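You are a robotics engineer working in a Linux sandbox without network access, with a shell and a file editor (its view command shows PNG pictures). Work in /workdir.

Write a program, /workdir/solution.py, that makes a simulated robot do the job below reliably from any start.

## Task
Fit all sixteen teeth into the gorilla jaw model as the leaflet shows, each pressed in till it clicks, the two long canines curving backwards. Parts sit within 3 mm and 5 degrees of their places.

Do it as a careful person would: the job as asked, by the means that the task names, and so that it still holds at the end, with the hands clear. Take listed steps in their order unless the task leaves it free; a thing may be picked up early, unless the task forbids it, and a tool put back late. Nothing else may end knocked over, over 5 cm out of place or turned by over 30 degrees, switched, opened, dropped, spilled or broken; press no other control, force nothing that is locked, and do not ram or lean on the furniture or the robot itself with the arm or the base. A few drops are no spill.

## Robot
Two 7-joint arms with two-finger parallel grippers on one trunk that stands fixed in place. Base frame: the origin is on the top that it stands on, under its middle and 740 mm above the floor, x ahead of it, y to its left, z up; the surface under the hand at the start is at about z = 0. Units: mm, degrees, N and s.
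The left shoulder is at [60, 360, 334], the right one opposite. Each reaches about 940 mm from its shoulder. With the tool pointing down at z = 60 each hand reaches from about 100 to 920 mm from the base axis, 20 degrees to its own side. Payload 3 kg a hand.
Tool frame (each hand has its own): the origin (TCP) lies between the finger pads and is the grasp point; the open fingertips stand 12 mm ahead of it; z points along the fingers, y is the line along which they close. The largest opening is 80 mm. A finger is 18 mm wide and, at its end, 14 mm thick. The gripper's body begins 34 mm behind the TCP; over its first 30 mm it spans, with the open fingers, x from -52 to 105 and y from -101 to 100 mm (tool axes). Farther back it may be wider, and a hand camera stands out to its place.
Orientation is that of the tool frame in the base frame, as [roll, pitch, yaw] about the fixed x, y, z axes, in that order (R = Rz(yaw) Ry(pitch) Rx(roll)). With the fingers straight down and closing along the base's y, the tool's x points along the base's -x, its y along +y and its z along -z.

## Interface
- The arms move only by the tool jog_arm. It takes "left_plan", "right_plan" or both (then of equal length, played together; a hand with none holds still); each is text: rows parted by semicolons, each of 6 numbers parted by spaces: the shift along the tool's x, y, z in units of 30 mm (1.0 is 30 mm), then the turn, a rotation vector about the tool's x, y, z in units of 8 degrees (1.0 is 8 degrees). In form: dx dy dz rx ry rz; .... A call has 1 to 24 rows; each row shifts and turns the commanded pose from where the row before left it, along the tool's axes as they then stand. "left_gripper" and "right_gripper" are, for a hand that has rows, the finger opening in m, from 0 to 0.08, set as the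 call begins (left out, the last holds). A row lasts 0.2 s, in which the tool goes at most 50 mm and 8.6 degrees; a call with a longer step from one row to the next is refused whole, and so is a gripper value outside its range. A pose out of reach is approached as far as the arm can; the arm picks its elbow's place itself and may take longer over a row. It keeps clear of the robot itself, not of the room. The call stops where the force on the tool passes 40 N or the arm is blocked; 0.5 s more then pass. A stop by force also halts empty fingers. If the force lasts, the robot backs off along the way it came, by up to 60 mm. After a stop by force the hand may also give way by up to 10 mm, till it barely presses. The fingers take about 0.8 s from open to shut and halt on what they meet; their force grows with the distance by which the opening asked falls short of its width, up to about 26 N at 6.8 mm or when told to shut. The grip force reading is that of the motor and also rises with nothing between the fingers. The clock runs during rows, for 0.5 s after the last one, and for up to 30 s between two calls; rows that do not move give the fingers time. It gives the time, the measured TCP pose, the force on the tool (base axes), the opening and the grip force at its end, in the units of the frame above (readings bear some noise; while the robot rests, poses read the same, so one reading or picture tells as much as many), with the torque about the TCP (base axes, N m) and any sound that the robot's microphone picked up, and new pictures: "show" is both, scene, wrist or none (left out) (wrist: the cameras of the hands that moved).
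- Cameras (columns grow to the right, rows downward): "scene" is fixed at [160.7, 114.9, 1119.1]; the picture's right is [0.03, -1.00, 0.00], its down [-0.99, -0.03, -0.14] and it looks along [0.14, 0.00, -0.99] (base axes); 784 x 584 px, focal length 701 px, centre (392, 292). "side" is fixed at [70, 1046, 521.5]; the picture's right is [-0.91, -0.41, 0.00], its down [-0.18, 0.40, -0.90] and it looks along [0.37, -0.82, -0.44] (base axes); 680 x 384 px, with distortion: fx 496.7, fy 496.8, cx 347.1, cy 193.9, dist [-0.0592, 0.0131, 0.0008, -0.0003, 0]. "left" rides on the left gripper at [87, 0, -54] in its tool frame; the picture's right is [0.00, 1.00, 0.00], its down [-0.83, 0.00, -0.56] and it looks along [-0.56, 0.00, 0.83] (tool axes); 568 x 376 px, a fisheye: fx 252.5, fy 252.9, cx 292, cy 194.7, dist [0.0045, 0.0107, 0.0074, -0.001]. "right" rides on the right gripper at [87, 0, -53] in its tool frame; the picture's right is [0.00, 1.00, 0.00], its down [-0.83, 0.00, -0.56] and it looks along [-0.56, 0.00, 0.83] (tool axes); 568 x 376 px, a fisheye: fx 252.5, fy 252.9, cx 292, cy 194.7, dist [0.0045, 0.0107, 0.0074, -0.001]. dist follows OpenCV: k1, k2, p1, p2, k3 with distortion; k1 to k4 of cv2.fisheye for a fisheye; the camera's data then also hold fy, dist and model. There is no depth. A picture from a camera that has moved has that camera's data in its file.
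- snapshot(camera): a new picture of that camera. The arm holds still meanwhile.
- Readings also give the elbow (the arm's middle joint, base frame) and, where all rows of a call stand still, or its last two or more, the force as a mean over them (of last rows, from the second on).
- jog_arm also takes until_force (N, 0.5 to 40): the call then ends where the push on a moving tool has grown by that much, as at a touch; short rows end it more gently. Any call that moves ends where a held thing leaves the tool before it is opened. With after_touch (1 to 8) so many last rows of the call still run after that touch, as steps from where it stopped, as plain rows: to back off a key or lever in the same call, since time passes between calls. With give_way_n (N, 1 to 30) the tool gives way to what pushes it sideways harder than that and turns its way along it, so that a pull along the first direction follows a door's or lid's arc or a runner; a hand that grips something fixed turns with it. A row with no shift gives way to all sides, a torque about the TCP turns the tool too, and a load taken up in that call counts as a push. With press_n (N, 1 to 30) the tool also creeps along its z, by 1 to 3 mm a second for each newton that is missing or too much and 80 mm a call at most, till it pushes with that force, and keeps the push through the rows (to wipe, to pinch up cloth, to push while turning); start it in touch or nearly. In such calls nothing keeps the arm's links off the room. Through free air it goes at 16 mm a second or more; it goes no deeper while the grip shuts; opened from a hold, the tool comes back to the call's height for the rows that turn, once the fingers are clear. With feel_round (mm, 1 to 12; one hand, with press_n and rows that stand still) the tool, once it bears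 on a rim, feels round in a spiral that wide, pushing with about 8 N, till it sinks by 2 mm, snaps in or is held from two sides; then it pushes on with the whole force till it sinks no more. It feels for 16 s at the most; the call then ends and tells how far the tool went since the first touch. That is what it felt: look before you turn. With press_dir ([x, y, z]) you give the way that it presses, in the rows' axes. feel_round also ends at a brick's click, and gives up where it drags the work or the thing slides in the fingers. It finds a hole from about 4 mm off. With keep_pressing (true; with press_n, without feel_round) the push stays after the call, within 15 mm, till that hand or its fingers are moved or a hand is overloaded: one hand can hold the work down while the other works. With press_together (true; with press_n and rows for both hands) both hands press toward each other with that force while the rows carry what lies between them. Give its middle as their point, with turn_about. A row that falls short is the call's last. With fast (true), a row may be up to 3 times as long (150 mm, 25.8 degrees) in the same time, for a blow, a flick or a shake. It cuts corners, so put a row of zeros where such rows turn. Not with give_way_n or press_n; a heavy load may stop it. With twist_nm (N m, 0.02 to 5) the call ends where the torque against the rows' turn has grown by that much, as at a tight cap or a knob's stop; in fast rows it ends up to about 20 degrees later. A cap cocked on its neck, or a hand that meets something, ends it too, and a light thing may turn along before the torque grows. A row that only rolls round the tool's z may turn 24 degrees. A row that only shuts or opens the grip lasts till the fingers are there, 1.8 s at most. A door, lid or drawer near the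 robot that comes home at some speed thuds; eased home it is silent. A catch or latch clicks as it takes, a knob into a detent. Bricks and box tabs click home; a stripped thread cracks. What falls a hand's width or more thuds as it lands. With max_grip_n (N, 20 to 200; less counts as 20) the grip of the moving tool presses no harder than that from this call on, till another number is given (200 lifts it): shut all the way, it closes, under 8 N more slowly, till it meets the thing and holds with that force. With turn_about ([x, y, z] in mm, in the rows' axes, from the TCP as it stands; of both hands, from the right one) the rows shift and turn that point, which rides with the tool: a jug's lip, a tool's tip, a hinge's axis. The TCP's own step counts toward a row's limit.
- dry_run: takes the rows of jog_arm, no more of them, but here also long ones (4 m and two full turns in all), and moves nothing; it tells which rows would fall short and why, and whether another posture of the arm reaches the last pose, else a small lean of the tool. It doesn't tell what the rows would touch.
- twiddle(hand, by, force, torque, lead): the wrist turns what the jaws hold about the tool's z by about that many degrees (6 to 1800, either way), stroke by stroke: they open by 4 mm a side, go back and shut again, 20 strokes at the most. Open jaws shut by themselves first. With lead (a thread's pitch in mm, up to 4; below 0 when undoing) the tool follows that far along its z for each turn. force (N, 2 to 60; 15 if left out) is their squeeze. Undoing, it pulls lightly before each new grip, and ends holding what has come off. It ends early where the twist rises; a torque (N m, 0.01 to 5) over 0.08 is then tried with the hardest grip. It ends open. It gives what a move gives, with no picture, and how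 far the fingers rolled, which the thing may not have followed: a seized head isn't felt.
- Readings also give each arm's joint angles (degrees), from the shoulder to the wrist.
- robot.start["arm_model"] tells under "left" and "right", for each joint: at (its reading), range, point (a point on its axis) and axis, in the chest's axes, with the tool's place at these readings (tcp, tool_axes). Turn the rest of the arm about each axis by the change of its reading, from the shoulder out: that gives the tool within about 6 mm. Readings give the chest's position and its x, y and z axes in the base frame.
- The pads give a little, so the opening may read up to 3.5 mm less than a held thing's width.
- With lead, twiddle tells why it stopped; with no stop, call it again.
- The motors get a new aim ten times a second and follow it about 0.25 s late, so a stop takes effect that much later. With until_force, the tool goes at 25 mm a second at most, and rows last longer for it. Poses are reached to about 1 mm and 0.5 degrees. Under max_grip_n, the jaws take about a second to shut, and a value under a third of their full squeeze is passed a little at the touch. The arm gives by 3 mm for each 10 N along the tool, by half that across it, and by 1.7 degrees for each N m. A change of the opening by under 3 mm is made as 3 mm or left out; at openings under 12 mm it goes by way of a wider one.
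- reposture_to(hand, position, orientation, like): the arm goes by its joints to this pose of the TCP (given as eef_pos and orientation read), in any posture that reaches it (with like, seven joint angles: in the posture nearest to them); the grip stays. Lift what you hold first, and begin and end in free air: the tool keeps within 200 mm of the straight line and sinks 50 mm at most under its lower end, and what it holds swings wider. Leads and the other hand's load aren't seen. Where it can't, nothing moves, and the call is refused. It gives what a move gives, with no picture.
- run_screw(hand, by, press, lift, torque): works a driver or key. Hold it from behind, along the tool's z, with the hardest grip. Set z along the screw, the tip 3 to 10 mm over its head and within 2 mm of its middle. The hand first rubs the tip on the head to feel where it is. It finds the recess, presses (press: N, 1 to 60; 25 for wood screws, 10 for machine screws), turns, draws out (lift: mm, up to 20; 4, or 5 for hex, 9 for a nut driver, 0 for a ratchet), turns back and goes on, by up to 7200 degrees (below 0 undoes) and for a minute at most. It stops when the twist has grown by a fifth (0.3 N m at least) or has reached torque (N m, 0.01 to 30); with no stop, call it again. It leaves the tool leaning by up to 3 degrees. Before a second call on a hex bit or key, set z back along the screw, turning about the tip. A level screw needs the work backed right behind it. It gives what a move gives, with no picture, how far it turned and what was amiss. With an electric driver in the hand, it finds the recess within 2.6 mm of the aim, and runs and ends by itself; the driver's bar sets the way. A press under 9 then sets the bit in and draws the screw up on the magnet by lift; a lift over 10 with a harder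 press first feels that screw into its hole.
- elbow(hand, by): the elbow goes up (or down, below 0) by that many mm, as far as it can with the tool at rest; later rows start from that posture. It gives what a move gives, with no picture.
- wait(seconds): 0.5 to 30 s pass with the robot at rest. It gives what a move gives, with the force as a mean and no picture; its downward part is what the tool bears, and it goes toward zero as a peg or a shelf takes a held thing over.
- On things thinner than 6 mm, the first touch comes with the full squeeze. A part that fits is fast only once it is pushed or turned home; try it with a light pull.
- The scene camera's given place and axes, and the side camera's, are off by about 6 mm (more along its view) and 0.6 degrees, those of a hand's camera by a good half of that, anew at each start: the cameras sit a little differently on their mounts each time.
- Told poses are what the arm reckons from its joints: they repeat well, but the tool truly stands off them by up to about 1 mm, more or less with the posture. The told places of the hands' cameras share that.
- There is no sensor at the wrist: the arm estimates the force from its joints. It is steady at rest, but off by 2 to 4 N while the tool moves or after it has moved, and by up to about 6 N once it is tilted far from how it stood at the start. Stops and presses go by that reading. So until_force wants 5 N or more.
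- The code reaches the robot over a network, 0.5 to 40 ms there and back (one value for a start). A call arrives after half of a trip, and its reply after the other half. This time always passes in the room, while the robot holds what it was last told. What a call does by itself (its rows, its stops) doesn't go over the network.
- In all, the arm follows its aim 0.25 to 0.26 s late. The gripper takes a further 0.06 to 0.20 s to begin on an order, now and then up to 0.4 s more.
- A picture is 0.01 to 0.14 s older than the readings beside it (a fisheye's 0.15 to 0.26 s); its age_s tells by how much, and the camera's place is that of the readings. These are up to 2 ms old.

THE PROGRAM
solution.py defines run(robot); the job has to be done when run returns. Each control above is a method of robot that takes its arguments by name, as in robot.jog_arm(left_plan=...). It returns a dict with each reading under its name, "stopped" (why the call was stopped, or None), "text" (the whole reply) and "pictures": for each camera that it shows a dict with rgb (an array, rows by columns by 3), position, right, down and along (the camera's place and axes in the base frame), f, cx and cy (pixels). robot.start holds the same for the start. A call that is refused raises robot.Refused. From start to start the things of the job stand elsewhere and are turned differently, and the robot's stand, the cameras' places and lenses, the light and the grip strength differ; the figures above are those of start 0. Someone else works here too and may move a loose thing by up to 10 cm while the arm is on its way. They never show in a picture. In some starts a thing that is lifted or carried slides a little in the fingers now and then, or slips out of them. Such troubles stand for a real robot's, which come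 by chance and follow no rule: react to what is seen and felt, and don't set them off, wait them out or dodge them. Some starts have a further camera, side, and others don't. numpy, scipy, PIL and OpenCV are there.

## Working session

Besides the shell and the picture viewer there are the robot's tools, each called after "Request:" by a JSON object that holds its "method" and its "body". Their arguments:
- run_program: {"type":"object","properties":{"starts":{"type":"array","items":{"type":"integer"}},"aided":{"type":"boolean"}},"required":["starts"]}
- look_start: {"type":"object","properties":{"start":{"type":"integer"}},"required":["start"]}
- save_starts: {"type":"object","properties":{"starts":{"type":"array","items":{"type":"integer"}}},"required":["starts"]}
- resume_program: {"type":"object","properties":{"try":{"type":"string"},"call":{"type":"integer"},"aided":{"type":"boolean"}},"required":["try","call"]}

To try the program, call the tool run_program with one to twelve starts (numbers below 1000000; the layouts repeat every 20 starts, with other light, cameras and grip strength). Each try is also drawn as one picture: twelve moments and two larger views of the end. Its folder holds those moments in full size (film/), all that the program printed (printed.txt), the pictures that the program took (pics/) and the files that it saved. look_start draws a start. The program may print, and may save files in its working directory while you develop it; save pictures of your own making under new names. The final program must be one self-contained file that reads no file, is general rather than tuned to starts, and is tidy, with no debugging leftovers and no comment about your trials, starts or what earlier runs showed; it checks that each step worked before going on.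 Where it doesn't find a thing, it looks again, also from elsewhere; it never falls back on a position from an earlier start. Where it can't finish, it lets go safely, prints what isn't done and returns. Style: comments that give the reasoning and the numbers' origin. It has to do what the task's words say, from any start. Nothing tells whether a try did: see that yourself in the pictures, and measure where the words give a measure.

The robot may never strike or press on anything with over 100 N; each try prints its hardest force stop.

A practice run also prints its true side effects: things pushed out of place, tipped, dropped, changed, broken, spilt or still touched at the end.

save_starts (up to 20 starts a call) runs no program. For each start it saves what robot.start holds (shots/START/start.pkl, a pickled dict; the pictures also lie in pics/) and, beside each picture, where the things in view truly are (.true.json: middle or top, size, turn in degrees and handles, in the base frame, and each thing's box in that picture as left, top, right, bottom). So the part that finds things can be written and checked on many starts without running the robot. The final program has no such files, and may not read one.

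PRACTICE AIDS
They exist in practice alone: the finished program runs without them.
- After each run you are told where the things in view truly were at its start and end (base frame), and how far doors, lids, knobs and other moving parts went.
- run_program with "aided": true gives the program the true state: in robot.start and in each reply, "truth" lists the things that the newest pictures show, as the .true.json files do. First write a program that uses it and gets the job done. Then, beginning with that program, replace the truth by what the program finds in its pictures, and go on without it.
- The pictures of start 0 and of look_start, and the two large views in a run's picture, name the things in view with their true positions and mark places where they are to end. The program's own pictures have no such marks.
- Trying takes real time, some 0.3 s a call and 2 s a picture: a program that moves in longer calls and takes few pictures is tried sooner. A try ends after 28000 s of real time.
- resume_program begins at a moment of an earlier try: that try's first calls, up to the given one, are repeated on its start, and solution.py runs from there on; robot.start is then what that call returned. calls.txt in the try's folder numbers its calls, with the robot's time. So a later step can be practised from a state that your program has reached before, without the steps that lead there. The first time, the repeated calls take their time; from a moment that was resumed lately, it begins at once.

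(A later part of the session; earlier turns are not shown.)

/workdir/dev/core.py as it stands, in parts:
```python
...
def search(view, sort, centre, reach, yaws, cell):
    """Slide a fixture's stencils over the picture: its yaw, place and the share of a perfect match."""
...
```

```bash
cd /workdir; cat src/f_world.py src/b_models.py
```

```text
# ---------------------------------------------------------------- what is where

def padded(points, radius):
    return np.c_[points, np.full(len(points), radius)]


def post(x, y, radius, height):
    return padded(grid([x], [y], np.arange(0, height, 25)), radius)


JAW_SKIN = np.vstack([box_skin(*block, 5) for block in Jaw.BLOCKS])
RACK_SKIN = box_skin(*Rack.BLOCKS[0], 5)
# The scene camera's round foot, the plate on that and the rod, which leans back; then the arms' bases.
FURNITURE = np.vstack([post(0, 0, 50, 60), padded(box_skin((-70, -27, 88), (70, 27, 108), 7), 2),
                       padded(np.linspace((10, 0, 100), (-90, 0, 900), 33), 25),
                       *(post(x, y, *size) for x, *size in ((57, 80, 125), (-20, 115, 25)) for y in (-360, 360))])
WALL = padded(grid([30, 80, 130], np.arange(-800, 801, 25), [20, 60, 100]), 30)  # along the far edge, from its face


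class World:
    """What the pictures have shown so far."""

    def __init__(self, jaw, racks, leaflet):
        self.jaw, self.racks, self.leaflet = jaw, racks, leaflet
        self.teeth = []    # loose ones, lying or standing
        self.strays = []   # x, y, z and radius of what may be a tooth but wasn't made out
        self.fitted = []   # sockets whose tooth has clicked
        self.span = [jaw.p[1], jaw.p[1]]  # from where to where in y the mat has been seen
        self.edge = leaflet.p[0] + Leaflet.DEPTH  # the wall is no nearer than the back of the leaflet's stand
        self.furniture, self.finder = np.vstack([FURNITURE, WALL + (self.edge, 0, 0, 0)]), Finder()

    def fitted_teeth(self):
        return [self.jaw.seated(socket) for socket in self.fitted]

    def open_sockets(self, kind):
        return [socket for socket in self.jaw.holes if socket.kind == kind and socket not in self.fitted]

    @property
    def fixtures(self):
        return [self.jaw, *self.racks]

    def widen(self, view):
        cells = grid(np.arange(-900, 901, 15), np.arange(200, 561, 15), [0])[:, [1, 0, 2]].reshape(-1, 25, 3)
        mat = (sample(view.shows["mat"], view.project(cells)) > .9) & view.frames(cells) & (view.sight(cells) > .4)
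        seen = np.r_[self.span, cells[mat.sum(1) > 5, 0, 1]]
        self.span = [seen.min(), seen.max()]

    def on_table(self, points, margin=0.):
        """On the mat and before the wall, but off the arms' bases and the camera's post."""
        x, y = points[..., 0], points[..., 1]
        return ((x > 70) & (x < self.edge + 30 - 2 * margin) & (y > self.span[0] + margin) & (y < self.span[1] - margin)
                & (np.hypot(x - 25, abs(y) - 360) > 130))

    def holder(self, tooth):
        """The fixture and the hole that a tooth stands in, if any."""
        for fixture in self.fixtures if tooth.tilt < 30 else ():
            for hole in fixture.holes:
                off = tooth.p - fixture.place([hole.x, hole.y, fixture.SEAT])
                if length(off[:2]) < 7 and -4 < off[2] < 14:
                    return fixture, hole
        return None, None

    def empty(self, fixture, without=None):
        """Its holes that have no tooth in or on them."""
        parts = np.vstack([padded(t.skin(), 12) for t in self.teeth if t is not without]
                          + [np.reshape(self.strays, (-1, 4))])
        return [hole for hole in fixture.holes if hole not in self.fitted and not (
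            length(parts[:, :3] - fixture.place([hole.x, hole.y, fixture.TOP + 6])) < parts[:, 3]).any()]

    def solids(self):
        """What may hide a tooth or a rim, for blocked()."""
        crowns = [(t.R, t.p, np.array([[np.r_[-t.shape.half, 0], np.r_[t.shape.half, 17]]]))
                  for t in self.fitted_teeth()]
        return [(rz(f.yaw), f.p, f.BLOCKS) for f in self.fixtures] + crowns

    def pale_solids(self):
        """What looks like a loose tooth and isn't: the rami, the fitted teeth, the leaflet."""
        rami = (rz(self.jaw.yaw), self.jaw.p, Jaw.BLOCKS[4:] + [[-4], [4]])
        board = (rz(self.leaflet.yaw) @ ry(30), self.leaflet.p, np.array([[[-12, -232, -30], [200, 232, 320]]]))
        return [rami, board] + [tooth.solid(2) for tooth in self.fitted_teeth()]

    def floors(self, view, pixel):
        """Heights of what a tooth at this pixel may lie on."""
        tops = {0.} if not any(f.covers(view.on_level(pixel, f.BLOCKS[0, 1, 2]), -25) for f in self.fixtures) else set()
        for fixture in self.fixtures:
            tops |= {high[2] for low, high in fixture.BLOCKS[:4]
                     if inside(fixture.local(view.on_level(pixel, high[2] + 12))[:2], low, high, 5)}
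        return sorted(tops) or [0.]

    def standing(self, view, pixel):
        """Teeth that could stand in a hole at this pixel; any kind in a hole that wasn't read."""
        guesses = []
        for fixture in self.fixtures:
            holes = [hole for hole in fixture.holes if hole not in self.fitted]
            if fixture is not self.jaw:
                unread = {tuple(place) for place in Rack.PLACES} - {(hole.x, hole.y) for hole in holes}
                holes += [Hole(kind, x, y, yaw) for x, y in unread for kind in ORDER for yaw in (0, 90)]
            seen = fixture.local(view.on_level(pixel, fixture.TOP + 12))[:2]
            guesses += [fixture.seated(hole, flip).moved(np.eye(3), proud * UP)
                        for hole in holes if length(seen - (hole.x, hole.y)) < 20
                        for flip in ((0, 180) if hole.kind == "canine" else (0,)) for proud in (0, 3, 7)]
        return guesses

    def has_room(self, tooth):
        """No tooth reaches into a fixture but by its root into a hole, and none floats beside one."""
        skin, borne = tooth.skin()[(tooth.shape.skin[:, 2] > 0) | (tooth.tilt > 30)], not tooth.floor
        for fixture in self.fixtures:
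            local = fixture.local(skin)[:, None]
            if ((local > fixture.BLOCKS[:, 0] + 4) & (local < fixture.BLOCKS[:, 1] - 4)).all(-1).any():
                return False
            borne |= any(high[2] == tooth.floor and inside(fixture.local(tooth.middle)[:2], low, high, 3)
                         for low, high in fixture.BLOCKS)
        return bool(borne)

    def obstacles(self, without=None):
        """Everything to keep clear of, as rows of x, y, z and radius."""
        teeth = [tooth for tooth in self.teeth + self.fitted_teeth() if tooth is not without]
        return np.vstack([self.furniture, padded(self.leaflet.place(Leaflet.SKIN), 6),
                          padded(self.jaw.place(JAW_SKIN), .5), np.reshape(self.strays, (-1, 4))]
                         + [padded(rack.place(RACK_SKIN), .5) for rack in self.racks]
                         + [padded(tooth.skin(), .5) for tooth in teeth])

    def take_in(self, view):
        """Bring the loose teeth up to date with a picture."""
        self.widen(view)
        solids, known = self.solids(), []
        for tooth in [t for t in self.teeth if view.frames(t.p, -30) and view.sight(t.p) > FAINT - .1]:
            plain, support = view.plain(tooth, solids), Sketch(view, tooth).support(view.evidence)[1]
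            if plain > .8 and support < .15:  # it should show and doesn't: it has been moved
                self.teeth.remove(tooth)
            elif tooth.trust > .8 * view.sight(tooth.p) * plain ** 2 and (plain <= .8 or support > .45):
                known.append(tooth)  # this picture can't better it
        found, strays = self.finder.find(view, self, known)
        for tooth in found:
            same = [t for t in self.teeth if length(t.middle - tooth.middle) < 15 and t not in known]
            if tooth.trust > .6 or all(tooth.trust > .8 * t.trust for t in same):
                tooth.failures = max([t.failures for t in same], default=0)
                self.teeth = [t for t in self.teeth if t not in same] + [tooth]
        self.strays = [s for s in self.strays if view.sight(s[:3]) < FAINT or not view.frames(s[:3], 30)
                       or blocked(view.p, s[None, :3], solids + view.hand)[0]] + strays
        self.strays = [s for s in self.strays if all(length(t.skin() - s[:3]).min() > 12 for t in self.teeth)]
        # A hole that a tooth hid from the start is of that tooth's kind.
        for rack, tooth in itertools.product(self.racks, [t for t in found if t.tilt < 30 and t.trust > .5]):
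            x, y = place = Rack.PLACES[length(Rack.PLACES - rack.local(tooth.p)[:2]).argmin()]
            if length(place - rack.local(tooth.p)[:2]) < 5 and all((h.x, h.y) != (x, y) for h in rack.holes):
                rack.holes.append(Hole(tooth.kind, x, y, round((bearing(tooth.R[:, 0]) - rack.yaw) / 90) % 2 * 90))
# ---------------------------------------------------------------- the parts

# All sizes in this section are the parts' own, measured with the hand cameras.

ORDER = ("molar", "premolar", "incisor", "canine")  # the leaflet's steps 2 to 5


def ring(z, half_x, half_y, y=0., x=0., power=2., count=24):
    """A level cross-section; a higher power makes it more square."""
    angle = np.arange(count) * 2 * np.pi / count
    c, s = np.cos(angle), np.sin(angle)
    radius = (abs(c) ** power + abs(s) ** power) ** (-1 / power)
    return np.c_[x + half_x * radius * c, y + half_y * radius * s, np.full(count, z)]


class Shape:
    """A kind of tooth as convex pieces; origin at the neck, z up the crown.

    root, crown and cusp are rows of z, half x, half y and offset y, x. The root's
    last span has the kind's colour. rests are the (tilt, roll) in which it comes
    to lie, socket the half size of its socket, waist the z where the crown is
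    widest and so where the pads belong.
    """

    def __init__(self, tip, root, crown, power, rests, socket, waist, cusp=(), bent=False):
        self.tip, self.rests, self.socket, self.waist = tip, rests, np.array(socket), waist
        self.half = np.max([row[1:3] for row in crown], 0)
        self.depth = -root[-1][0]
        root = [ring(*row, power=5.2) for row in root]
        crown = [ring(*row, power=power) for row in crown]
        pieces = [(tip, root[2:]), ("root", root[:3]), ("under", crown[:1])]
        if bent:
            pieces += [("ivory", crown[:4])] + [("ivory", crown[i:i + 2]) for i in range(3, len(crown) - 1)]
        else:
            pieces.append(("ivory", crown))
        if cusp:
            one = np.vstack([ring(*row, count=12) for row in cusp])
            pieces += [("ivory", [one * (sx, sy, 1)]) for sx in (-1, 1) for sy in ((-1, 1) if cusp[0][3] else (1,))]
        self.colours = [colour for colour, _ in pieces]
        self.vertices = np.vstack([np.vstack(rings) for _, rings in pieces])
        self.starts = np.cumsum([0] + [len(np.vstack(rings)) for _, rings in pieces])
        # Half a turn about z changes nothing, save on the bent canine.
        self.flips = (0,) if bent else (0, 180)
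        # The skin at about 3 mm, for keeping clear of it.
        rings = np.array(root[::-1] + crown)
        skin = np.vstack([self.vertices, ((rings[1:] + rings[:-1]) / 2).reshape(-1, 3)])
        self.skin = skin[np.unique(np.round(skin / 3), axis=0, return_index=True)[1]]


SHAPES = {
    "molar": Shape(
        "yellow", [(0, 8, 10.5), (-6.9, 8, 10.5), (-12, 6.4, 8.2), (-16.5, 4.4, 5.5)],
        [(0, 11.8, 13.1), (3, 13, 14.4), (9, 13, 14.5), (13, 12.3, 13.5)], 3.4,
        [(69.5, 0), (65.5, 90), (73, 45), (73, 135), (180, 0)], (8.3, 10.8), 6.5,
        cusp=[(10, 6.1, 6.7, 6.9, 6.4), (14, 5.4, 6.1, 6.9, 6.4), (16.4, 3, 2.7, 6.9, 6.4), (17.2, .6, .6, 6.9, 6.4)]),
    "premolar": Shape(
        "green", [(0, 7.5, 5.4), (-7, 7.5, 5.4), (-12, 5.8, 4.3), (-16.8, 3.8, 2.9)],
        [(0, 10.3, 9.5), (3, 11.4, 10.1), (9, 11.5, 10.3), (13.5, 11, 8.9)], 3.7,
        [(78, 0), (80, 90)], (7.8, 5.8), 6.5,
        cusp=[(11, 5.7, 9.8, 0, 5.9), (16, 4, 5.8, 0, 5.9), (18.5, 1.8, 2.3, 0, 5.9), (19.5, .4, .4, 0, 5.9)]),
    "incisor": Shape(
        "blue", [(0, 4.5, 5.4), (-6.8, 4.5, 5.4), (-12, 3.5, 4.2), (-16.9, 2.4, 2.8)],
        [(0, 7.2, 7.9), (3, 7.5, 8.5), (8.9, 7.9, 8.4), (11, 8, 7.4), (19, 8.1, 3.3), (22.4, 7.7, 1.2)], 3.3,
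        [(94, 0), (86, 90)], (4.8, 5.8), 6),
    "canine": Shape(
        "red", [(0, 7.2, 8.9), (-7, 7.2, 8.9), (-16, 5.8, 6.9), (-20.8, 3.6, 4.7)],
        [(0, 11.4, 12.3), (4, 12, 13), (10.8, 11.7, 12.8, .1), (15, 10.8, 11.8, .5), (22, 8.9, 9.9, 1.8),
         (29, 6.9, 7.7, 4), (36, 4.5, 5, 7.1), (41, 1.9, 2.4, 9.8), (42.9, .7, .5, 10.7)], 3.0,
        [(96, 90), (96, 270), (105, 0)], (7.8, 9.3), 6.5, bent=True),
}


@dataclass(eq=False)
class Tooth:
    kind: str
    R: np.ndarray
    p: np.ndarray
    floor: float = 0.   # height of what it lies on
    trust: float = 0.   # how good the picture was that gave this pose; about 1 from 25 cm
    failures: int = 0

    @property
    def shape(self):
        return SHAPES[self.kind]

    @property
    def middle(self):
        return self.p + self.shape.waist * self.R[:, 2]

    @property
    def tilt(self):
        return angle_between(self.R[:, 2], UP)

    def skin(self):
        return self.shape.skin @ self.R.T + self.p

    def solid(self, margin):
        """A pose and, in its frame, a box round the crown and one round the root."""
        vertices = self.shape.vertices
        parts = vertices[vertices[:, 2] >= 0], vertices[vertices[:, 2] < 0]
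        boxes = np.array([[part.min(0) - margin, part.max(0) + margin] for part in parts])
        boxes[1, 1, 2] = 0
        return self.R, self.p, boxes

    def moved(self, R, p):
        return replace(self, R=R @ self.R, p=R @ self.p + p)

    def turned(self, R, about):
        return self.moved(R, about - R @ about)


@dataclass(eq=False)
class Hole:
    """A socket or a rack hole: its place on the top, and the turn of a tooth in it."""
    kind: str
    x: float
    y: float
    yaw: float = 0.


@dataclass(eq=False)
class Fixture:
    """The jaw or a rack: something with holes that stands flat on the table."""
    yaw: float
    p: np.ndarray
    holes: list

    def place(self, points):
        return np.asarray(points, float) @ rz(self.yaw).T + self.p

    def local(self, points):
        return (points - self.p) @ rz(self.yaw)

    def covers(self, point, margin=0.):
        return (abs(self.local(point)[..., :2]) < self.HALF + margin).all(-1)

    def seated(self, hole, flip=0):
        """The tooth as it stands when it is all the way in."""
        return Tooth(hole.kind, rz(self.yaw + hole.yaw + flip), self.place([hole.x, hole.y, self.SEAT]))


class Rack(Fixture):
    HALF, TOP, SEAT = np.array([99, 51]), 27.7, 28.
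    PLAY = .65  # its holes are this much wider than the sockets, each side
    PLACES = grid([-75, -25, 25, 75], [-26, 26])
    BLOCKS = np.array([[[-99, -51, 0], [99, 51, TOP]]])


class Jaw(Fixture):
    """Origin under the middle of the black plate, y towards the rami (backwards)."""
    HALF, PLATE, TOP, SEAT = np.array([95, 130]), 10., 49.5, 51.6
    PLAY = 0.
    BLOCKS = np.array([[[-95, -130, 0], [95, 130, PLATE]],
                       [[-66, -101, 22], [-34, 76, TOP]], [[34, -101, 22], [66, 76, TOP]],  # gums
                       [[-42, -113, 22], [42, -84, TOP]],
                       [[-65, 72, PLATE], [-46, 127, 94]], [[46, 72, PLATE], [65, 127, 94]]])  # rami
    # Back to front, and the incisors from one end: then one side of each socket is still free.
    SOCKETS = ([Hole("molar", x, y) for y in (52, 21.5, -9.1) for x in (-50, 50)]
               + [Hole("premolar", x, y) for y in (-35.6, -58.1) for x in (-50, 50)]
               + [Hole("incisor", x, y) for x, y in ((-27, -97.2), (-9, -99.2), (9, -99.2), (27, -97.2))]
               + [Hole("canine", x, -84.1) for x in (-50, 50)])
```

```bash
cd /workdir; cat dev/dbg.py; cat dev/mk.sh; cat dev/rp.py; ls runs/021_start16; tail -20 runs/021_start16/calls.txt | cut -c1-400
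```

```text
# ---- DEBUG WRAPPER (development only)
import pickle, time, traceback, resource
np.set_printoptions(precision=1, suppress=True, linewidth=250)
STOP_AFTER = None
FIRST = None
import builtins; print0 = builtins.print
class _Done(Exception): pass
def run(robot):
    log = open('log.txt', 'w'); pics = []
    class Spy:
        Refused = robot.Refused; start = robot.start
        def __getattr__(s, name):
            def call(**kw):
                r = getattr(robot, name)(**kw); s.n += 1
                if name == 'snapshot':
                    cam = kw['camera']; tr = r.get('truth')
                    if tr is not None: s.truth = tr
                    w = job.world
                    pics.append(dict(cam=cam, n=s.n, pic=dict(r['pictures'][cam], rgb=stash(r['pictures'][cam]['rgb'])), truth=tr, where=[f.name for f in traceback.extract_stack()[-7:-1]],
                        read={k: v for k, v in {**job.arms[0].readings, **r}.items() if k not in ('pictures', 'text', 'arm_model', 'truth')}, eye={a.name: a.eye for a in job.arms}, mat={a.name: a.mat for a in job.arms},
                        mount={a.name: a.mount.copy() for a in job.arms}, world=dump(w)))
                    say(f'   [{s.n}] pic {len(pics)-1} {cam}')
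                else:
                    h = 'left' if 'left_plan' in kw or kw.get('hand') == 'left' else 'right'
                    if r['stopped'] or r.get('heard') or s.verbose:
                        say(f"   [{s.n}] {name} {h} p={np.array(r[h+'_eef_pos'])} F={np.array(r[h+'_contact_force'])} gap={r[h+'_finger_gap']} heard={r.get('heard')} stop={r['stopped']}")
                return r
            return call
    raw = open('rgb.bin', 'wb')
    def stash(a):
        at = raw.tell(); raw.write(np.ascontiguousarray(a, np.uint8).tobytes()); raw.flush(); return (at, a.shape)
    def dump(w):
        if w is None: return None
        f = lambda x: (x.yaw, x.p.copy(), [(h.kind, h.x, h.y, h.yaw) for h in x.holes])
        return dict(jaw=f(w.jaw), racks=[f(r) for r in w.racks], leaflet=f(w.leaflet), fitted=[w.jaw.holes.index(h) for h in w.fitted],
                    teeth=[(t.kind, t.R, t.p, t.floor, t.trust, t.failures) for t in w.teeth], strays=list(w.strays), furniture=w.furniture, span=w.span)
    def say(*a): print0(*a, file=log, flush=True)
    spy = Spy(); spy.__dict__.update(n=0, verbose=False, truth=None)
    job = Job(spy); said = []
    def hush(*a):
        said.append(a); say('PRINT', *a)
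        if len(said) < 7 or not a[0].startswith('Beginning'): print0(*a)
    globals()['print'] = hush
    confirm0 = Arm.confirm
    def confirm(a, reply):
        aim = a.aim
        try: confirm0(a, reply)
        except Setback:
            say('  SHORT', spy.n, a.name, 'aim', aim[1], 'is', a.pose()[1], 'turn', turn_of(a.pose()[0].T @ aim[0]), 'q', a.read('joint angles'), '|', reply['text'][:420].replace('\n', ' ')); raise
    Arm.confirm = confirm
    def tstr(t): return f'{t.kind} mid={t.middle} tilt={t.tilt:.0f} head={bearing(t.R[:,2]):.0f} floor={t.floor} trust={t.trust:.2f} fail={t.failures}'
    def sstr(s): return f'{s.arm.name} p={s.p} lean={angle_between(-s.R[:,2],UP):.0f} slack={s.slack} w={s.hold.width:.1f} cost={s.cost:.1f} drop={s.drop:.1f}' + (f' hole=({s.hole.x:.0f},{s.hole.y:.0f})' if s.hole else '')
    def err(t, fix=None):
        tr = [x for x in spy.truth or [] if 'tooth' in x['name']]
        if not tr: return ''
        V = t.shape.vertices; c = t.p + t.R @ ((V.max(0) + V.min(0)) / 2); x = min(tr, key=lambda x: length(c - x['centre']))
        return f" | err={c - x['centre']} true {x['name'][0]} tilt={x['tilt']}"
    def wrap(name, before=None, after=None):
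        f = getattr(job, name)
        def g(*a, **k):
            if before: before(*a, **k)
            try: r = f(*a, **k)
            except Setback as e:
                if name in ('advance', 'let_go', 'look_at', 'inspect', 'survey'): say('!! SETBACK', name, e)
                raise
            finally:
                if name == 'advance': spy.verbose = False
            if after: after(r, *a, **k)
            return r
        setattr(job, name, g)
    def begin(s, plan):
        import inspect
        m = inspect.currentframe().f_back.f_back.f_locals['move']; n = getattr(getattr(m, 'func', m), '__name__')
    wrap('approach', begin)
    wrap('advance', after=lambda r, *a: (r or say('!! SETBACK advance no move'), (_ for _ in ()).throw(_Done()) if STOP_AFTER and len(job.world.fitted) >= STOP_AFTER else None))
    wrap('take', after=lambda r, s: say('  took', tstr(s.tooth), sstr(s), 'gap', s.arm.read('finger_gap'), err(s.tooth)))
    def brought(r, *a): say('  bring', sstr(r)); spy.verbose = True
    wrap('bring', after=brought)
    held0 = find_held
    def held(view, g, R, p, gap):
        pics[-1]['held'] = (g.kind, g.R, g.p); t = held0(view, g, R, p, gap)
        say('  in hand: shift', (t.middle - g.middle) @ R, 'turn', turn_of(t.R @ g.R.T) @ R, 'support %.2f' % Sketch(view, t).support(view.evidence)[1], err(t)); return t
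    globals()['find_held'] = held
    wrap('inspect', after=lambda r: say('  inspected', len(job.world.fitted)))
    st = {}
    wrap('refresh', lambda v, f, p: st.update(p=f.p, yaw=f.yaw), lambda r, v, f, p: say('  refresh', type(f).__name__, r, f.p - st['p'], '%.2f' % (f.yaw - st['yaw'])))
    def surveyed(r):
        w = job.world; say('survey: jaw', w.jaw.p, w.jaw.yaw, 'mounts', [a.mount for a in job.arms], 'holes', [''.join(h.kind[0].upper() if h.yaw else h.kind[0] for h in r.holes) for r in w.racks], 'strays', len(w.strays))
        for t in w.teeth: say('   ', tstr(t))
        if FIRST:
            job.seek()
            for kind, xy, n in FIRST:
                t = min((t for t in w.teeth if t.kind == kind), key=lambda t: length(t.middle[:2] - xy))
                for o in w.teeth: o.failures = 0 if o is t else 20
                for _ in range(n):
                    try: job.let_go(); job.advance(kind)
                    except Setback as e: print0(e); job.planner.rethink()
            raise _Done()
        if STOP_AFTER == 0: job.seek(); raise _Done()
    wrap('survey', after=surveyed); wrap('let_go'); wrap('look_at')
    try: job.run()
    except _Done: pass
    except Exception: print0(traceback.format_exc()[-300:]); say(traceback.format_exc())
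    finally:
        pickle.dump(dict(pics=pics, world=dump(job.world), start={k: v for k, v in robot.start.items() if k != 'pictures'}), open('log.pkl', 'wb'))
        globals()['find_held'] = held0; Arm.confirm = confirm0; print0('calls', spy.n, 'pics', len(pics), 'fitted', len(job.world.fitted), 'cpu %.0f' % time.process_time(), 'MB', resource.getrusage(0).ru_maxrss >> 10)
#!/bin/bash
# mk.sh [stop_after]: build the debug solution
cd /workdir/src; cat a_base.py b_models.py c_view.py d_fix.py e_arm.py f_world.py g_plan.py h_job.py > /workdir/dev/core.py
cat /workdir/dev/core.py /workdir/dev/dbg.py | sed "s/^STOP_AFTER = None/STOP_AFTER = ${1:-None}/" > /workdir/solution.py
python -m pyflakes /workdir/dev/core.py 2>/dev/null || python -m py_compile /workdir/solution.py
import pickle,sys,time
exec(open('/workdir/dev/core.py').read())
sys.path.insert(0,'/workdir/dev'); import geo
np.set_printoptions(precision=1,suppress=True,linewidth=200)
def load(run):
    L=pickle.load(open(f'/workdir/runs/{run}/log.pkl','rb'))
    for d in L['pics']:
        if isinstance(d['pic']['rgb'],tuple): d['pic']['rgb']=np.memmap(f'/workdir/runs/{run}/rgb.bin',np.uint8,'r',d['pic']['rgb'][0],d['pic']['rgb'][1])
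    return L
def mkworld(d):
    H=lambda hs:[Hole(*h) for h in hs]
    w=World(Jaw(d['jaw'][0],d['jaw'][1],H(d['jaw'][2])),[Rack(r[0],r[1],H(r[2])) for r in d['racks']],Leaflet(*d['leaflet'][:2],[]))
    w.fitted=[w.jaw.holes[i] for i in d['fitted']]; w.teeth=[Tooth(*t) for t in d['teeth']]; w.strays=list(d['strays']); w.span=d.get('span',[-460,690])
    return w
def restore(L,i,world=None):
    d=L['pics'][i]
    class Rb:
        start=dict(L['start'],pictures={c:dict(position=np.zeros(3)) for c in ('left','right')}); Refused=RuntimeError
        def snapshot(s,camera): return dict(pictures={camera:d['pic']})
    job=Job(Rb()); rd=job.arms[0].readings; rd.update(d['read'])
    for a in job.arms:
        a.aim=a.pose(); a.mount=d['mount'][a.name]; own=[e for e in L['pics'] if e['cam']==a.name][:8]
        if 'eye' in d: a.eye=d['eye'][a.name]; a.mat=d['mat'][a.name]
        else:
            a.eye=np.mean([(e['pic']['position']-np.array(e['read'][a.name+'_eef_pos']))@Rotation.from_euler('xyz',e['read'][a.name+'_orientation'],degrees=True).as_matrix() for e in own],0)
            a.mat=mat_colour(own[0]['pic']['rgb'].astype(np.float32))
    job.world=mkworld(world or d['world']) if d['world'] else None; job.planner=Planner(job.world,job.arms)
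    arm=job.arms[d['cam']=='right']
    return job,arm,(arm.look() if d['cam']!='scene' else View(d['pic']))
def overlay(v,teeth,strays=(),sc=1.5,fixtures=()):
    im=np.clip(cv2.resize(v.rgb,None,fx=sc,fy=sc,interpolation=cv2.INTER_CUBIC),0,255)
    def dots(P,c):
        for u in (v.project(P)+.5)*sc-.5:
            if abs(u).max()<5000: cv2.circle(im,(int(round(u[0])),int(round(u[1]))),0,c,-1)
    for t in teeth:
        if not v.frames(t.p,-20) or v.sight(t.p)<.5: continue
        dots(Sketch(v,t).edges(2,[])[0],(255,0,255))
        u=v.project(t.middle)*sc; cv2.putText(im,t.kind[0],(int(u[0]),int(u[1])),0,.5,(0,0,0),1)
    for f in fixtures:
        for h in f.holes: dots(f.place(hole_border(f,h)[0]),(255,255,0))
        dots(f.place(border(0,0,f.HALF,f.BLOCKS[0,1,2],30,1)[0]),(255,255,0))
    for s in strays:
        u=v.project(s[:3])*sc; cv2.circle(im,(int(u[0]),int(u[1])),int(s[3]*v.sight(s[:3])*sc),(255,0,0),1)
    return im
def centre(t): V=t.shape.vertices; return t.p+t.R@((V.max(0)+V.min(0))/2)
def after(L,i): return L['pics'][i+1]['world'] if i+1<len(L['pics']) else L['world']
def show(run,idx,out='/workdir/v/o.png',cols=2,sc=1.25,crop=None):
    L=load(run); ims=[]
    for i in idx:
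        job,arm,v=restore(L,i,after(L,i)); w=job.world
        im=overlay(v,w.teeth,w.strays,sc,w.fixtures)
        if crop: im=im[int(crop[1]*sc):int(crop[3]*sc),int(crop[0]*sc):int(crop[2]*sc)].copy()
        cv2.putText(im,str(i),(5,15),0,.5,(255,255,0),1); ims.append(im)
    geo.save(out,geo.tile(ims,cols))
def why(job,stops,without):
    w,P=job.world,job.planner; ob=w.obstacles(without); out=[]
    rooms=np.array([hand_room(ob,s.boxes(),s.R,s.p) for s in stops]); st=[s for s,r in zip(stops,rooms) if r>=0]
    out.append(f'n={len(stops)} room={len(st)} (max {rooms.max(initial=-99):.1f})')
    for arm in job.arms if st else ():
        R,p=np.array([s.R for s in st]),np.array([s.p for s in st]); hover, high = p + np.clip(TRAVEL - p[:, 2:], 0, HOVER) * UP, arm.above(R, p)
        q,a=arm.solve(R,p); q1,c=arm.solve(R,hover,q); q2,b=arm.solve(R,high,q1)
        ok=np.isfinite(a); ok1=ok&np.isfinite(c); ok2=ok1&np.isfinite(b); ok3=ok2&(a+b+c<21)
        tall=ob[ob[:,2]+ob[:,3]>45]
        lk=np.array([link_room(tall,np.array([x,y]))>0 for x,y in zip(arm.balls(q),arm.balls(q2))])&ok3
        pk=np.array([link_room(P.parked[arm],np.array([x,y]))>0 for s,x,y in zip(st,arm.balls(q),arm.balls(q2))])&lk
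        al=np.vstack([tall,P.parked[arm]])
        hd=np.array([all(hand_room(al,s.boxes(),s.R,way)>0 for way in (h,(2*v+h)/3)) for s,h,v in zip(st,high,hover)])&pk
        out.append(f'{arm.name[0]}: ik {ok.sum()} hover {ok1.sum()} high {ok2.sum()} strain {ok3.sum()} link {lk.sum()} park {pk.sum()} hand {hd.sum()}')
    return ' | '.join(out)
if __name__=='__main__':
    show(sys.argv[1],[int(a) for a in sys.argv[2].split(',')],cols=int(sys.argv[3]) if len(sys.argv)>3 else 2,sc=float(sys.argv[4]) if len(sys.argv)>4 else 1.25,crop=[int(a) for a in sys.argv[5].split(',')] if len(sys.argv)>5 else None)
calls.txt
film
film.png
log.pkl
log.txt
pics
printed.txt
rgb.bin
solution.py
61 85.9 s jog_arm
62 85.9 s snapshot
63 106.4 s reposture_to
64 108.1 s reposture_to
65 110.2 s reposture_to
66 113.0 s reposture_to
67 115.7 s jog_arm
68 115.7 s snapshot
69 122.0 s jog_arm
70 123.4 s jog_arm
71 124.6 s reposture_to
72 126.5 s jog_arm
73 126.5 s snapshot
74 157.6 s jog_arm
75 158.8 s jog_arm
76 159.5 s reposture_to
77 161.4 s jog_arm
78 161.5 s snapshot
79 164.2 s jog_arm
80 165.4 s jog_arm
```

```bash
cd /workdir; cat dev/t15.py; cat dev/t9.py; cat dev/t12.py
```

```text
exec(open('/workdir/dev/rp.py').read().split("if __name__")[0])
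L=load('019_start16'); job,arm,v=restore(L,len(L['pics'])-1,L['world']); w=job.world; P=job.planner; t=w.teeth[0]
l,a=job.arms; ob=w.obstacles(t); st=[s for s in grips(t,level_holds(t)) if hand_room(ob,s.boxes(),s.R,s.p)>0 and s.slack>5]
ax=l.chain(l.rest.q[None])[3][0,1]; print('rest q',l.rest.q,ax); caps=padded(l.shoulder+np.outer([-70,0,70],ax),62)
for s in st:
    out=[]; q=None
    for p in (s.p,s.p+50*UP,a.above(s.R,s.p)):
        q,c=a.solve(s.R[None],p[None],q); B=a.balls(q)[0]
        out.append('w%.0f b%.0f caps %.0f hand %.0f'%(length(B[0]-l.shoulder),length(B[1]-l.shoulder),link_room(caps,B),hand_room(caps,s.boxes(),s.R,p)))
    print('lean %.0f dir %.0f cost %.1f strain %.1f'%(angle_between(-s.R[:,2],UP),bearing(-s.R[:,2]),s.cost,c[0]),' | '.join(out))
exec(open('/workdir/dev/rp.py').read().split("if __name__")[0])
# what can be done with the teeth left at the end
for run in sys.argv[1:]:
    L=load(run); job,arm,v=restore(L,len(L['pics'])-1,L['world']); w=job.world; P=job.planner
    print(run,'racks',[(r.p[:2],round(r.yaw)) for r in w.racks],'leaflet',w.leaflet.p[:2],'strays',w.strays)
    for t in w.teeth:
        print(' ',t.kind,t.middle,'tilt %d head %d trust %.2f fail %d'%(t.tilt,bearing(t.R[:,2]),t.trust,t.failures),'seats',len(P.seats(t.kind)))
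        print('    lean ',why(job,grips(t,leaning_holds(t)),t))
        print('    level',why(job,grips(t,level_holds(t)),t))
        print('    drags',len(P.drags(t)))
exec(open('/workdir/dev/rp.py').read().split("if __name__")[0])
# random lying teeth: does the planner get each to a rack?
seed=int(sys.argv[1]); N=int(sys.argv[2]); only=[int(a) for a in sys.argv[3].split(',')] if len(sys.argv)>3 else None
runs=['017_start1','017_start2','018_start3','018_start4','017_start5','017_start6','018_start7','018_start8','018_start9','018_start10','018_start11','018_start12']
cache={}
def case(n):
    rng=np.random.default_rng(1000*seed+n); run=runs[rng.integers(len(runs))]
    if run not in cache:
        L=load(run); cache[run]=dict(L,pics=L['pics'][-1:])
    L=cache[run]; job,arm,v=restore(L,0,L['world']); w=job.world; w.teeth=[]; w.strays=[]
    if length(w.jaw.place([1,0,0]))<length(w.jaw.p): w.jaw.holes=[replace(s,x=-s.x) for s in w.jaw.holes]
    kind=ORDER[rng.integers(4)]; last=max(i for i,s in enumerate(w.jaw.holes) if s.kind==kind); w.fitted=w.jaw.holes[:last]
    ob=w.obstacles(); tree=cKDTree(ob[:,:3]); poses=[t for t in w.finder.poses if t.kind==kind]
    while True:
        t=poses[rng.integers(len(poses))].moved(np.eye(3),np.array([rng.uniform(170,600),w.jaw.p[1]+rng.uniform(-520,520),0]))
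        d,i=tree.query(t.skin()); room=(d-ob[i,3]).min()
        if room>0 and not any(f.covers(t.middle) for f in w.fixtures) and not (t.middle[0]>w.leaflet.p[0] and abs(t.middle[1]-w.leaflet.p[1])<215) and (room<35 or rng.random()<.2): break
    t.trust=1.; w.teeth=[t]; return run,job,kind,t
class Done(Exception): pass
for n in only or range(N):
    run,job,kind,t=case(n); w=job.world; log=[]; t0=time.time(); s0=f'{n} {run[4:]} {kind} {t.middle[:2].round()} t{t.tilt:.0f} h{bearing(t.R[:,2]):.0f}'
    job.approach=lambda stop,plan:stop
    def stand(take,targets): log.append('stand'); raise Done
    def shift(take,targets):
        w.teeth=[]; s=job.planner.best(list(targets(take.hold)),[take.arm]); w.teeth=[replace(s.tooth,failures=take.tooth.failures)]; log.append('shift')
    def drag(s):
        t=s.tooth.moved(np.eye(3),.75*s.way)
        if t.tilt>135: o=[p for p in w.finder.poses if p.kind==kind][0]; t=replace(o.moved(np.eye(3),t.middle*(1,1,0)),failures=t.failures)
        w.teeth=[t]; log.append('drag%.0f'%angle_between(-s.R[:,2],UP))
    job.stand_up,job.shift,job.drag=stand,shift,drag
    try:
        while job.advance(kind): pass
        print('FAIL',s0,log,w.teeth[0].middle[:2].round(),'%.0fs'%(time.time()-t0),flush=True)
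    except Done: print('ok  ',s0,log,'%.0fs'%(time.time()-t0),flush=True)
```

```bash
cd /workdir; cat > solution.py <<'EOF'
import numpy as np
from scipy.spatial.transform import Rotation
def run(robot):
    s=robot.start
    print(s['text'][-700:])
    R=Rotation.from_euler('xyz',s['right_orientation'],degrees=True).as_matrix(); p=np.array(s['right_eef_pos'])
    def plan(*steps): return ';'.join(' '.join('%.4f'%v for v in np.r_[R.T@np.array(d,float)/30,0,0,0]) for d in steps)
    for steps in ([(0,0,-10)]*6, [(10,0,0)]+[(0,0,-10)]*6, [(20,0,0)]+[(0,0,-10)]*6, [(30,0,0)]+[(0,0,-10)]*6):
        r=robot.dry_run(right_plan=plan(*steps)); print(steps[0], {k:v for k,v in r.items() if k!='pictures'})
EOF
sed -n 75,82p runs/021_start16/calls.txt; head -3 runs/021_start16/calls.txt
```

```text
75 158.8 s jog_arm
76 159.5 s reposture_to
77 161.4 s jog_arm
78 161.5 s snapshot
79 164.2 s jog_arm
80 165.4 s jog_arm
1 1.2 s jog_arm
2 2.1 s jog_arm
3 3.8 s reposture_to
```

Request:
{"method": "resume_program", "body": {"try": "021_start16", "call": 79}}

```text
start 16: the program ran to its end; ended at 164 s after 4 calls; force stops 0; side effects: none; picture: runs/022_start16/film.png
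truly, at the start (base frame, mm): gorilla jaw model middle [354.0, -12.0, 47.0], turned 91.0 degrees; molar tooth middle [449.0, 361.0, 11.0], turned -143.0 degrees; incisor tooth middle [496.0, 250.0, 7.0], turned 134.0 degrees; canine tooth middle [248.0, 351.0, 11.0], turned -147.0 degrees; premolar tooth middle [509.0, 284.0, 10.0], turned -42.0 degrees; molar tooth middle [451.0, 112.0, 12.0], turned -42.0 degrees; incisor tooth middle [180.0, 348.0, 9.0], turned -23.0 degrees; molar tooth middle [276.0, 158.0, 12.0], turned -137.0 degrees; premolar tooth middle [481.0, 174.0, 10.0], turned -95.0 degrees; molar tooth middle [335.0, -321.0, 11.0], turned 112.0 degrees; premolar tooth middle [535.0, -183.0, 10.0], turned 55.0 degrees; incisor tooth middle [472.0, -169.0, 7.0], turned -96.0 degrees; molar tooth middle [435.0, -413.0, 11.0], turned 96.0 degrees; premolar tooth middle [295.0, -371.0, 10.0], turned -27.0 degrees; canine tooth middle [291.0, -275.0, 11.0], turned 138.0 degrees; molar tooth middle [301.0, -180.0, 11.0], turned 108.0 degrees
truly, at the end (base frame, mm): gorilla jaw model middle [354.0, -12.0, 47.0], turned 91.0 degrees; molar tooth middle [449.0, 361.0, 11.0], turned -143.0 degrees; incisor tooth middle [496.0, 250.0, 7.0], turned 134.0 degrees; canine tooth middle [248.0, 351.0, 11.0], turned -147.0 degrees; premolar tooth middle [509.0, 284.0, 10.0], turned -42.0 degrees; molar tooth middle [451.0, 112.0, 12.0], turned -42.0 degrees; incisor tooth middle [180.0, 348.0, 9.0], turned -23.0 degrees; molar tooth middle [276.0, 158.0, 12.0], turned -137.0 degrees; premolar tooth middle [481.0, 174.0, 10.0], turned -95.0 degrees; molar tooth middle [335.0, -321.0, 11.0], turned 112.0 degrees; premolar tooth middle [535.0, -183.0, 10.0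], turned 55.0 degrees; incisor tooth middle [472.0, -169.0, 7.0], turned -96.0 degrees; molar tooth middle [435.0, -413.0, 11.0], turned 96.0 degrees; premolar tooth middle [295.0, -371.0, 10.0], turned -27.0 degrees; canine tooth middle [291.0, -275.0, 11.0], turned 138.0 degrees; molar tooth middle [301.0, -180.0, 11.0], turned 108.0 degrees
force: [1.92, -1.42, 0.24]
left_moment: [0.23, 0.51, 0.02]
left_finger_gap: 80.0
left_gripper_force: 0.1
left_joint angles: [-37.6, -23.4, -1.3, 143.4, -0.5, 60.1, -38.5]
left_elbow: [19.0, 331.2, 657.1]
right_eef_pos: [190.6, 344.2, 67.0]
right_orientation: [179.9, -44.9, 157.3]
right_contact_force: [1.2, -0.3, -3.2]
right_mean force: [1.22, -0.38, -3.18]
right_moment: [0.25, 0.39, 0.09]
right_finger_gap: 50.0
right_gripper_force: 0.0
right_joint angles: [61.8, 52.5, 12.1, 84.4, 46.6, 52.6, 59.7]
right_elbow: [186.0, -86.9, 461.9]
right joints allow a turn about the tool's z of: [10.0, -60.0]
chest position: [-0.2, -0.0, 334.0]
chest axes: [[1.0, 0.0, 0.0], [0.0, 1.0, 0.0], [0.0, 0.0, 1.0]]
(0, 0, -10) {'stopped': None, 'text': "right hand would fall short: row 2, 3, 4, 5, 6 (row 2: the arm would meet the robot's body; short by 5.0 mm and 0.0 degrees; no clear posture reaches the last pose from here; it does with the tool turned by [6.0, 14.0, 0.0] degrees about the base axes)", 'right hand would fall short': "row 2, 3, 4, 5, 6 (row 2: the arm would meet the robot's body; short by 5.0 mm and 0.0 degrees; no clear posture reaches the last pose from here; it does with the tool turned by [6.0, 14.0, 0.0] degrees about the base axes)"}
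(10, 0, 0) {'stopped': None, 'text': 'every row is in reach', 'every row is in reach': ''}
(20, 0, 0) {'stopped': None, 'text': 'every row is in reach', 'every row is in reach': ''}
(30, 0, 0) {'stopped': None, 'text': 'every row is in reach', 'every row is in reach': ''}
```

```bash
cd /workdir; cat > solution.py <<'EOF'
import numpy as np, re, cv2
from scipy.spatial.transform import Rotation
def turn(v): return cv2.Rodrigues(np.radians(np.asarray(v,float)))[0]
DOWN=np.diag([-1.,1,-1])
def run(robot):
    s=robot.start; out=open('map.txt','w')
    R0=Rotation.from_euler('xyz',s['right_orientation'],degrees=True).as_matrix(); p0=np.array(s['right_eef_pos'])
    def plan(poses):
        rows=[]; R,p=R0,p0
        for R1,p1 in poses:
            rows.append(np.r_[R.T@(p1-p)/30,Rotation.from_matrix(R.T@R1).as_rotvec(degrees=True)/8]); R,p=R1,p1
        return ';'.join(' '.join('%.4f'%v for v in r) for r in rows)
    for y,z in ((344,17),(344,50),(344,100),(290,17),(400,17),(230,17)):
      for lean,d in ((45,-23),(45,0),(45,-45),(45,-70),(30,-23),(30,-60),(15,-23),(0,-23)):
        R=turn([0,0,d])@turn([0,lean,0])@DOWN
        poses=[(R0,np.array([300,344,100.])),(R,np.array([300,y,100.])),(R,np.array([300.,y,z]))]+[(R,np.array([x,y,z],float)) for x in range(290,85,-10)]
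        r=robot.dry_run(right_plan=plan(poses)); t=r['text']
        m=re.search(r'\(row (\d+): ([^;]*); short by ([\d.]+) mm and ([\d.]+)',t)
        print(y,z,lean,d, (f'row {m[1]} x={poses[int(m[1])-1][1][0]+float(m[3]):.0f} {m[2]} {m[4]}' if m else t), file=out)
EOF
```

```text
(no output)
```

Request:
{"method": "resume_program", "body": {"try": "021_start16", "call": 79}}

```text
start 16: the program ran to its end; ended at 165 s after 48 calls; force stops 0; side effects: none; picture: runs/023_start16/film.png
truly, at the start (base frame, mm): gorilla jaw model middle [354.0, -12.0, 47.0], turned 91.0 degrees; molar tooth middle [449.0, 361.0, 11.0], turned -143.0 degrees; incisor tooth middle [496.0, 250.0, 7.0], turned 134.0 degrees; canine tooth middle [248.0, 351.0, 11.0], turned -147.0 degrees; premolar tooth middle [509.0, 284.0, 10.0], turned -42.0 degrees; molar tooth middle [451.0, 112.0, 12.0], turned -42.0 degrees; incisor tooth middle [180.0, 348.0, 9.0], turned -23.0 degrees; molar tooth middle [276.0, 158.0, 12.0], turned -137.0 degrees; premolar tooth middle [481.0, 174.0, 10.0], turned -95.0 degrees; molar tooth middle [335.0, -321.0, 11.0], turned 112.0 degrees; premolar tooth middle [535.0, -183.0, 10.0], turned 55.0 degrees; incisor tooth middle [472.0, -169.0, 7.0], turned -96.0 degrees; molar tooth middle [435.0, -413.0, 11.0], turned 96.0 degrees; premolar tooth middle [295.0, -371.0, 10.0], turned -27.0 degrees; canine tooth middle [291.0, -275.0, 11.0], turned 138.0 degrees; molar tooth middle [301.0, -180.0, 11.0], turned 108.0 degrees
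truly, at the end (base frame, mm): gorilla jaw model middle [354.0, -12.0, 47.0], turned 91.0 degrees; molar tooth middle [449.0, 361.0, 11.0], turned -143.0 degrees; incisor tooth middle [496.0, 250.0, 7.0], turned 134.0 degrees; canine tooth middle [248.0, 351.0, 11.0], turned -147.0 degrees; premolar tooth middle [509.0, 284.0, 10.0], turned -42.0 degrees; molar tooth middle [451.0, 112.0, 12.0], turned -42.0 degrees; incisor tooth middle [180.0, 348.0, 9.0], turned -23.0 degrees; premolar tooth middle [481.0, 174.0, 10.0], turned -95.0 degrees; molar tooth middle [335.0, -321.0, 11.0], turned 112.0 degrees; premolar tooth middle [535.0, -183.0, 10.0], turned 55.0 degrees; incisor tooth middle [472.0, -169.0, 7.0], turned -96.0 degrees; molar tooth middle [435.0, -413.0, 11.0], turned 96.0 degrees; premolar tooth middle [295.0, -371.0, 10.0], turned -27.0 degrees; canine tooth middle [291.0, -275.0, 11.0], turned 138.0 degrees; molar tooth middle [301.0, -180.0, 11.0], turned 108.0 degrees; incisor tooth middle [485.0, -417.0, 7.0], turned -9.0 degrees
```

```bash
cd /workdir; cat runs/023_start16/map.txt
```

```text
344 17 45 -23 row 14 x=197 the arm would meet the robot's body 0.0
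344 17 45 0 row 3 x=372 the arm is stretched 1.0
344 17 45 -45 row 14 x=195 the arm would meet the robot's body 0.0
344 17 45 -70 row 11 x=227 the arm would meet the robot's body 0.0
344 17 30 -23 row 12 x=223 the arm would meet the robot's body 0.0
344 17 30 -60 row 12 x=220 the arm would meet the robot's body 0.0
344 17 15 -23 row 8 x=258 the arm would meet the other arm 0.0
344 17 0 -23 row 7 x=265 the arm would meet the robot's body 0.0
344 50 45 -23 row 14 x=195 the arm would meet the robot's body 0.0
344 50 45 0 row 3 x=337 the arm is stretched 1.0
344 50 45 -45 row 14 x=198 the arm would meet the robot's body 0.0
344 50 45 -70 row 11 x=227 the arm would meet the robot's body 0.0
344 50 30 -23 row 11 x=228 the arm would meet the other arm 0.0
344 50 30 -60 row 12 x=220 the arm would meet the robot's body 0.0
344 50 15 -23 row 9 x=249 the arm would meet the robot's body 0.0
344 50 0 -23 row 7 x=265 the arm would meet the robot's body 0.0
344 100 45 -23 row 16 x=182 the arm would meet the other arm 0.0
344 100 45 0 row 16 x=178 the arm would meet the robot's body 0.0
344 100 45 -45 row 13 x=210 the arm would meet the other arm 0.0
344 100 45 -70 row 11 x=227 the arm would meet the robot's body 0.0
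344 100 30 -23 row 15 x=190 the arm would meet the other arm 0.0
344 100 30 -60 row 9 x=250 the arm would meet the other arm 0.0
344 100 15 -23 row 11 x=230 the arm would meet the other arm 0.0
344 100 0 -23 row 5 x=290 the arm would meet the other arm 0.0
290 17 45 -23 row 16 x=180 the arm would meet the robot's body 0.0
290 17 45 0 row 16 x=181 the arm would meet the robot's body 0.0
290 17 45 -45 row 16 x=181 the arm would meet the robot's body 0.0
290 17 45 -70 row 16 x=177 the arm would meet the robot's body 0.0
290 17 30 -23 row 13 x=209 the arm would meet the robot's body 0.0
290 17 30 -60 row 14 x=201 the arm would meet the other arm 0.0
290 17 15 -23 row 10 x=239 the arm would meet the robot's body 0.0
290 17 0 -23 row 8 x=262 the arm would meet the robot's body 0.0
400 17 45 -23 row 3 x=330 the arm is stretched 0.0
400 17 45 0 row 2 x=328 the arm is stretched 11.0
400 17 45 -45 row 12 x=214 the arm would meet the robot's body 0.0
400 17 45 -70 row 9 x=249 the arm would meet the robot's body 0.0
400 17 30 -23 row 12 x=218 the arm would meet the other arm 0.0
400 17 30 -60 row 8 x=260 the arm would meet the other arm 0.0
400 17 15 -23 row 12 x=219 the arm would meet the robot's body 0.0
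400 17 0 -23 row 11 x=230 the arm would meet the other arm 0.0
230 17 45 -23 row 24 x=102 the arm would meet the robot's body 0.0
230 17 45 0 row 19 x=144 the arm would meet the robot's body 0.0
230 17 45 -45 row 23 x=110 the arm would meet the robot's body 0.0
230 17 45 -70 row 23 x=104 the arm would meet the robot's body 0.0
230 17 30 -23 row 18 x=155 the arm would meet the robot's body 0.0
230 17 30 -60 row 17 x=164 the arm would meet the robot's body 0.0
230 17 15 -23 row 14 x=199 the arm would meet the robot's body 0.0
230 17 0 -23 row 11 x=229 the arm would meet the robot's body 0.0
```

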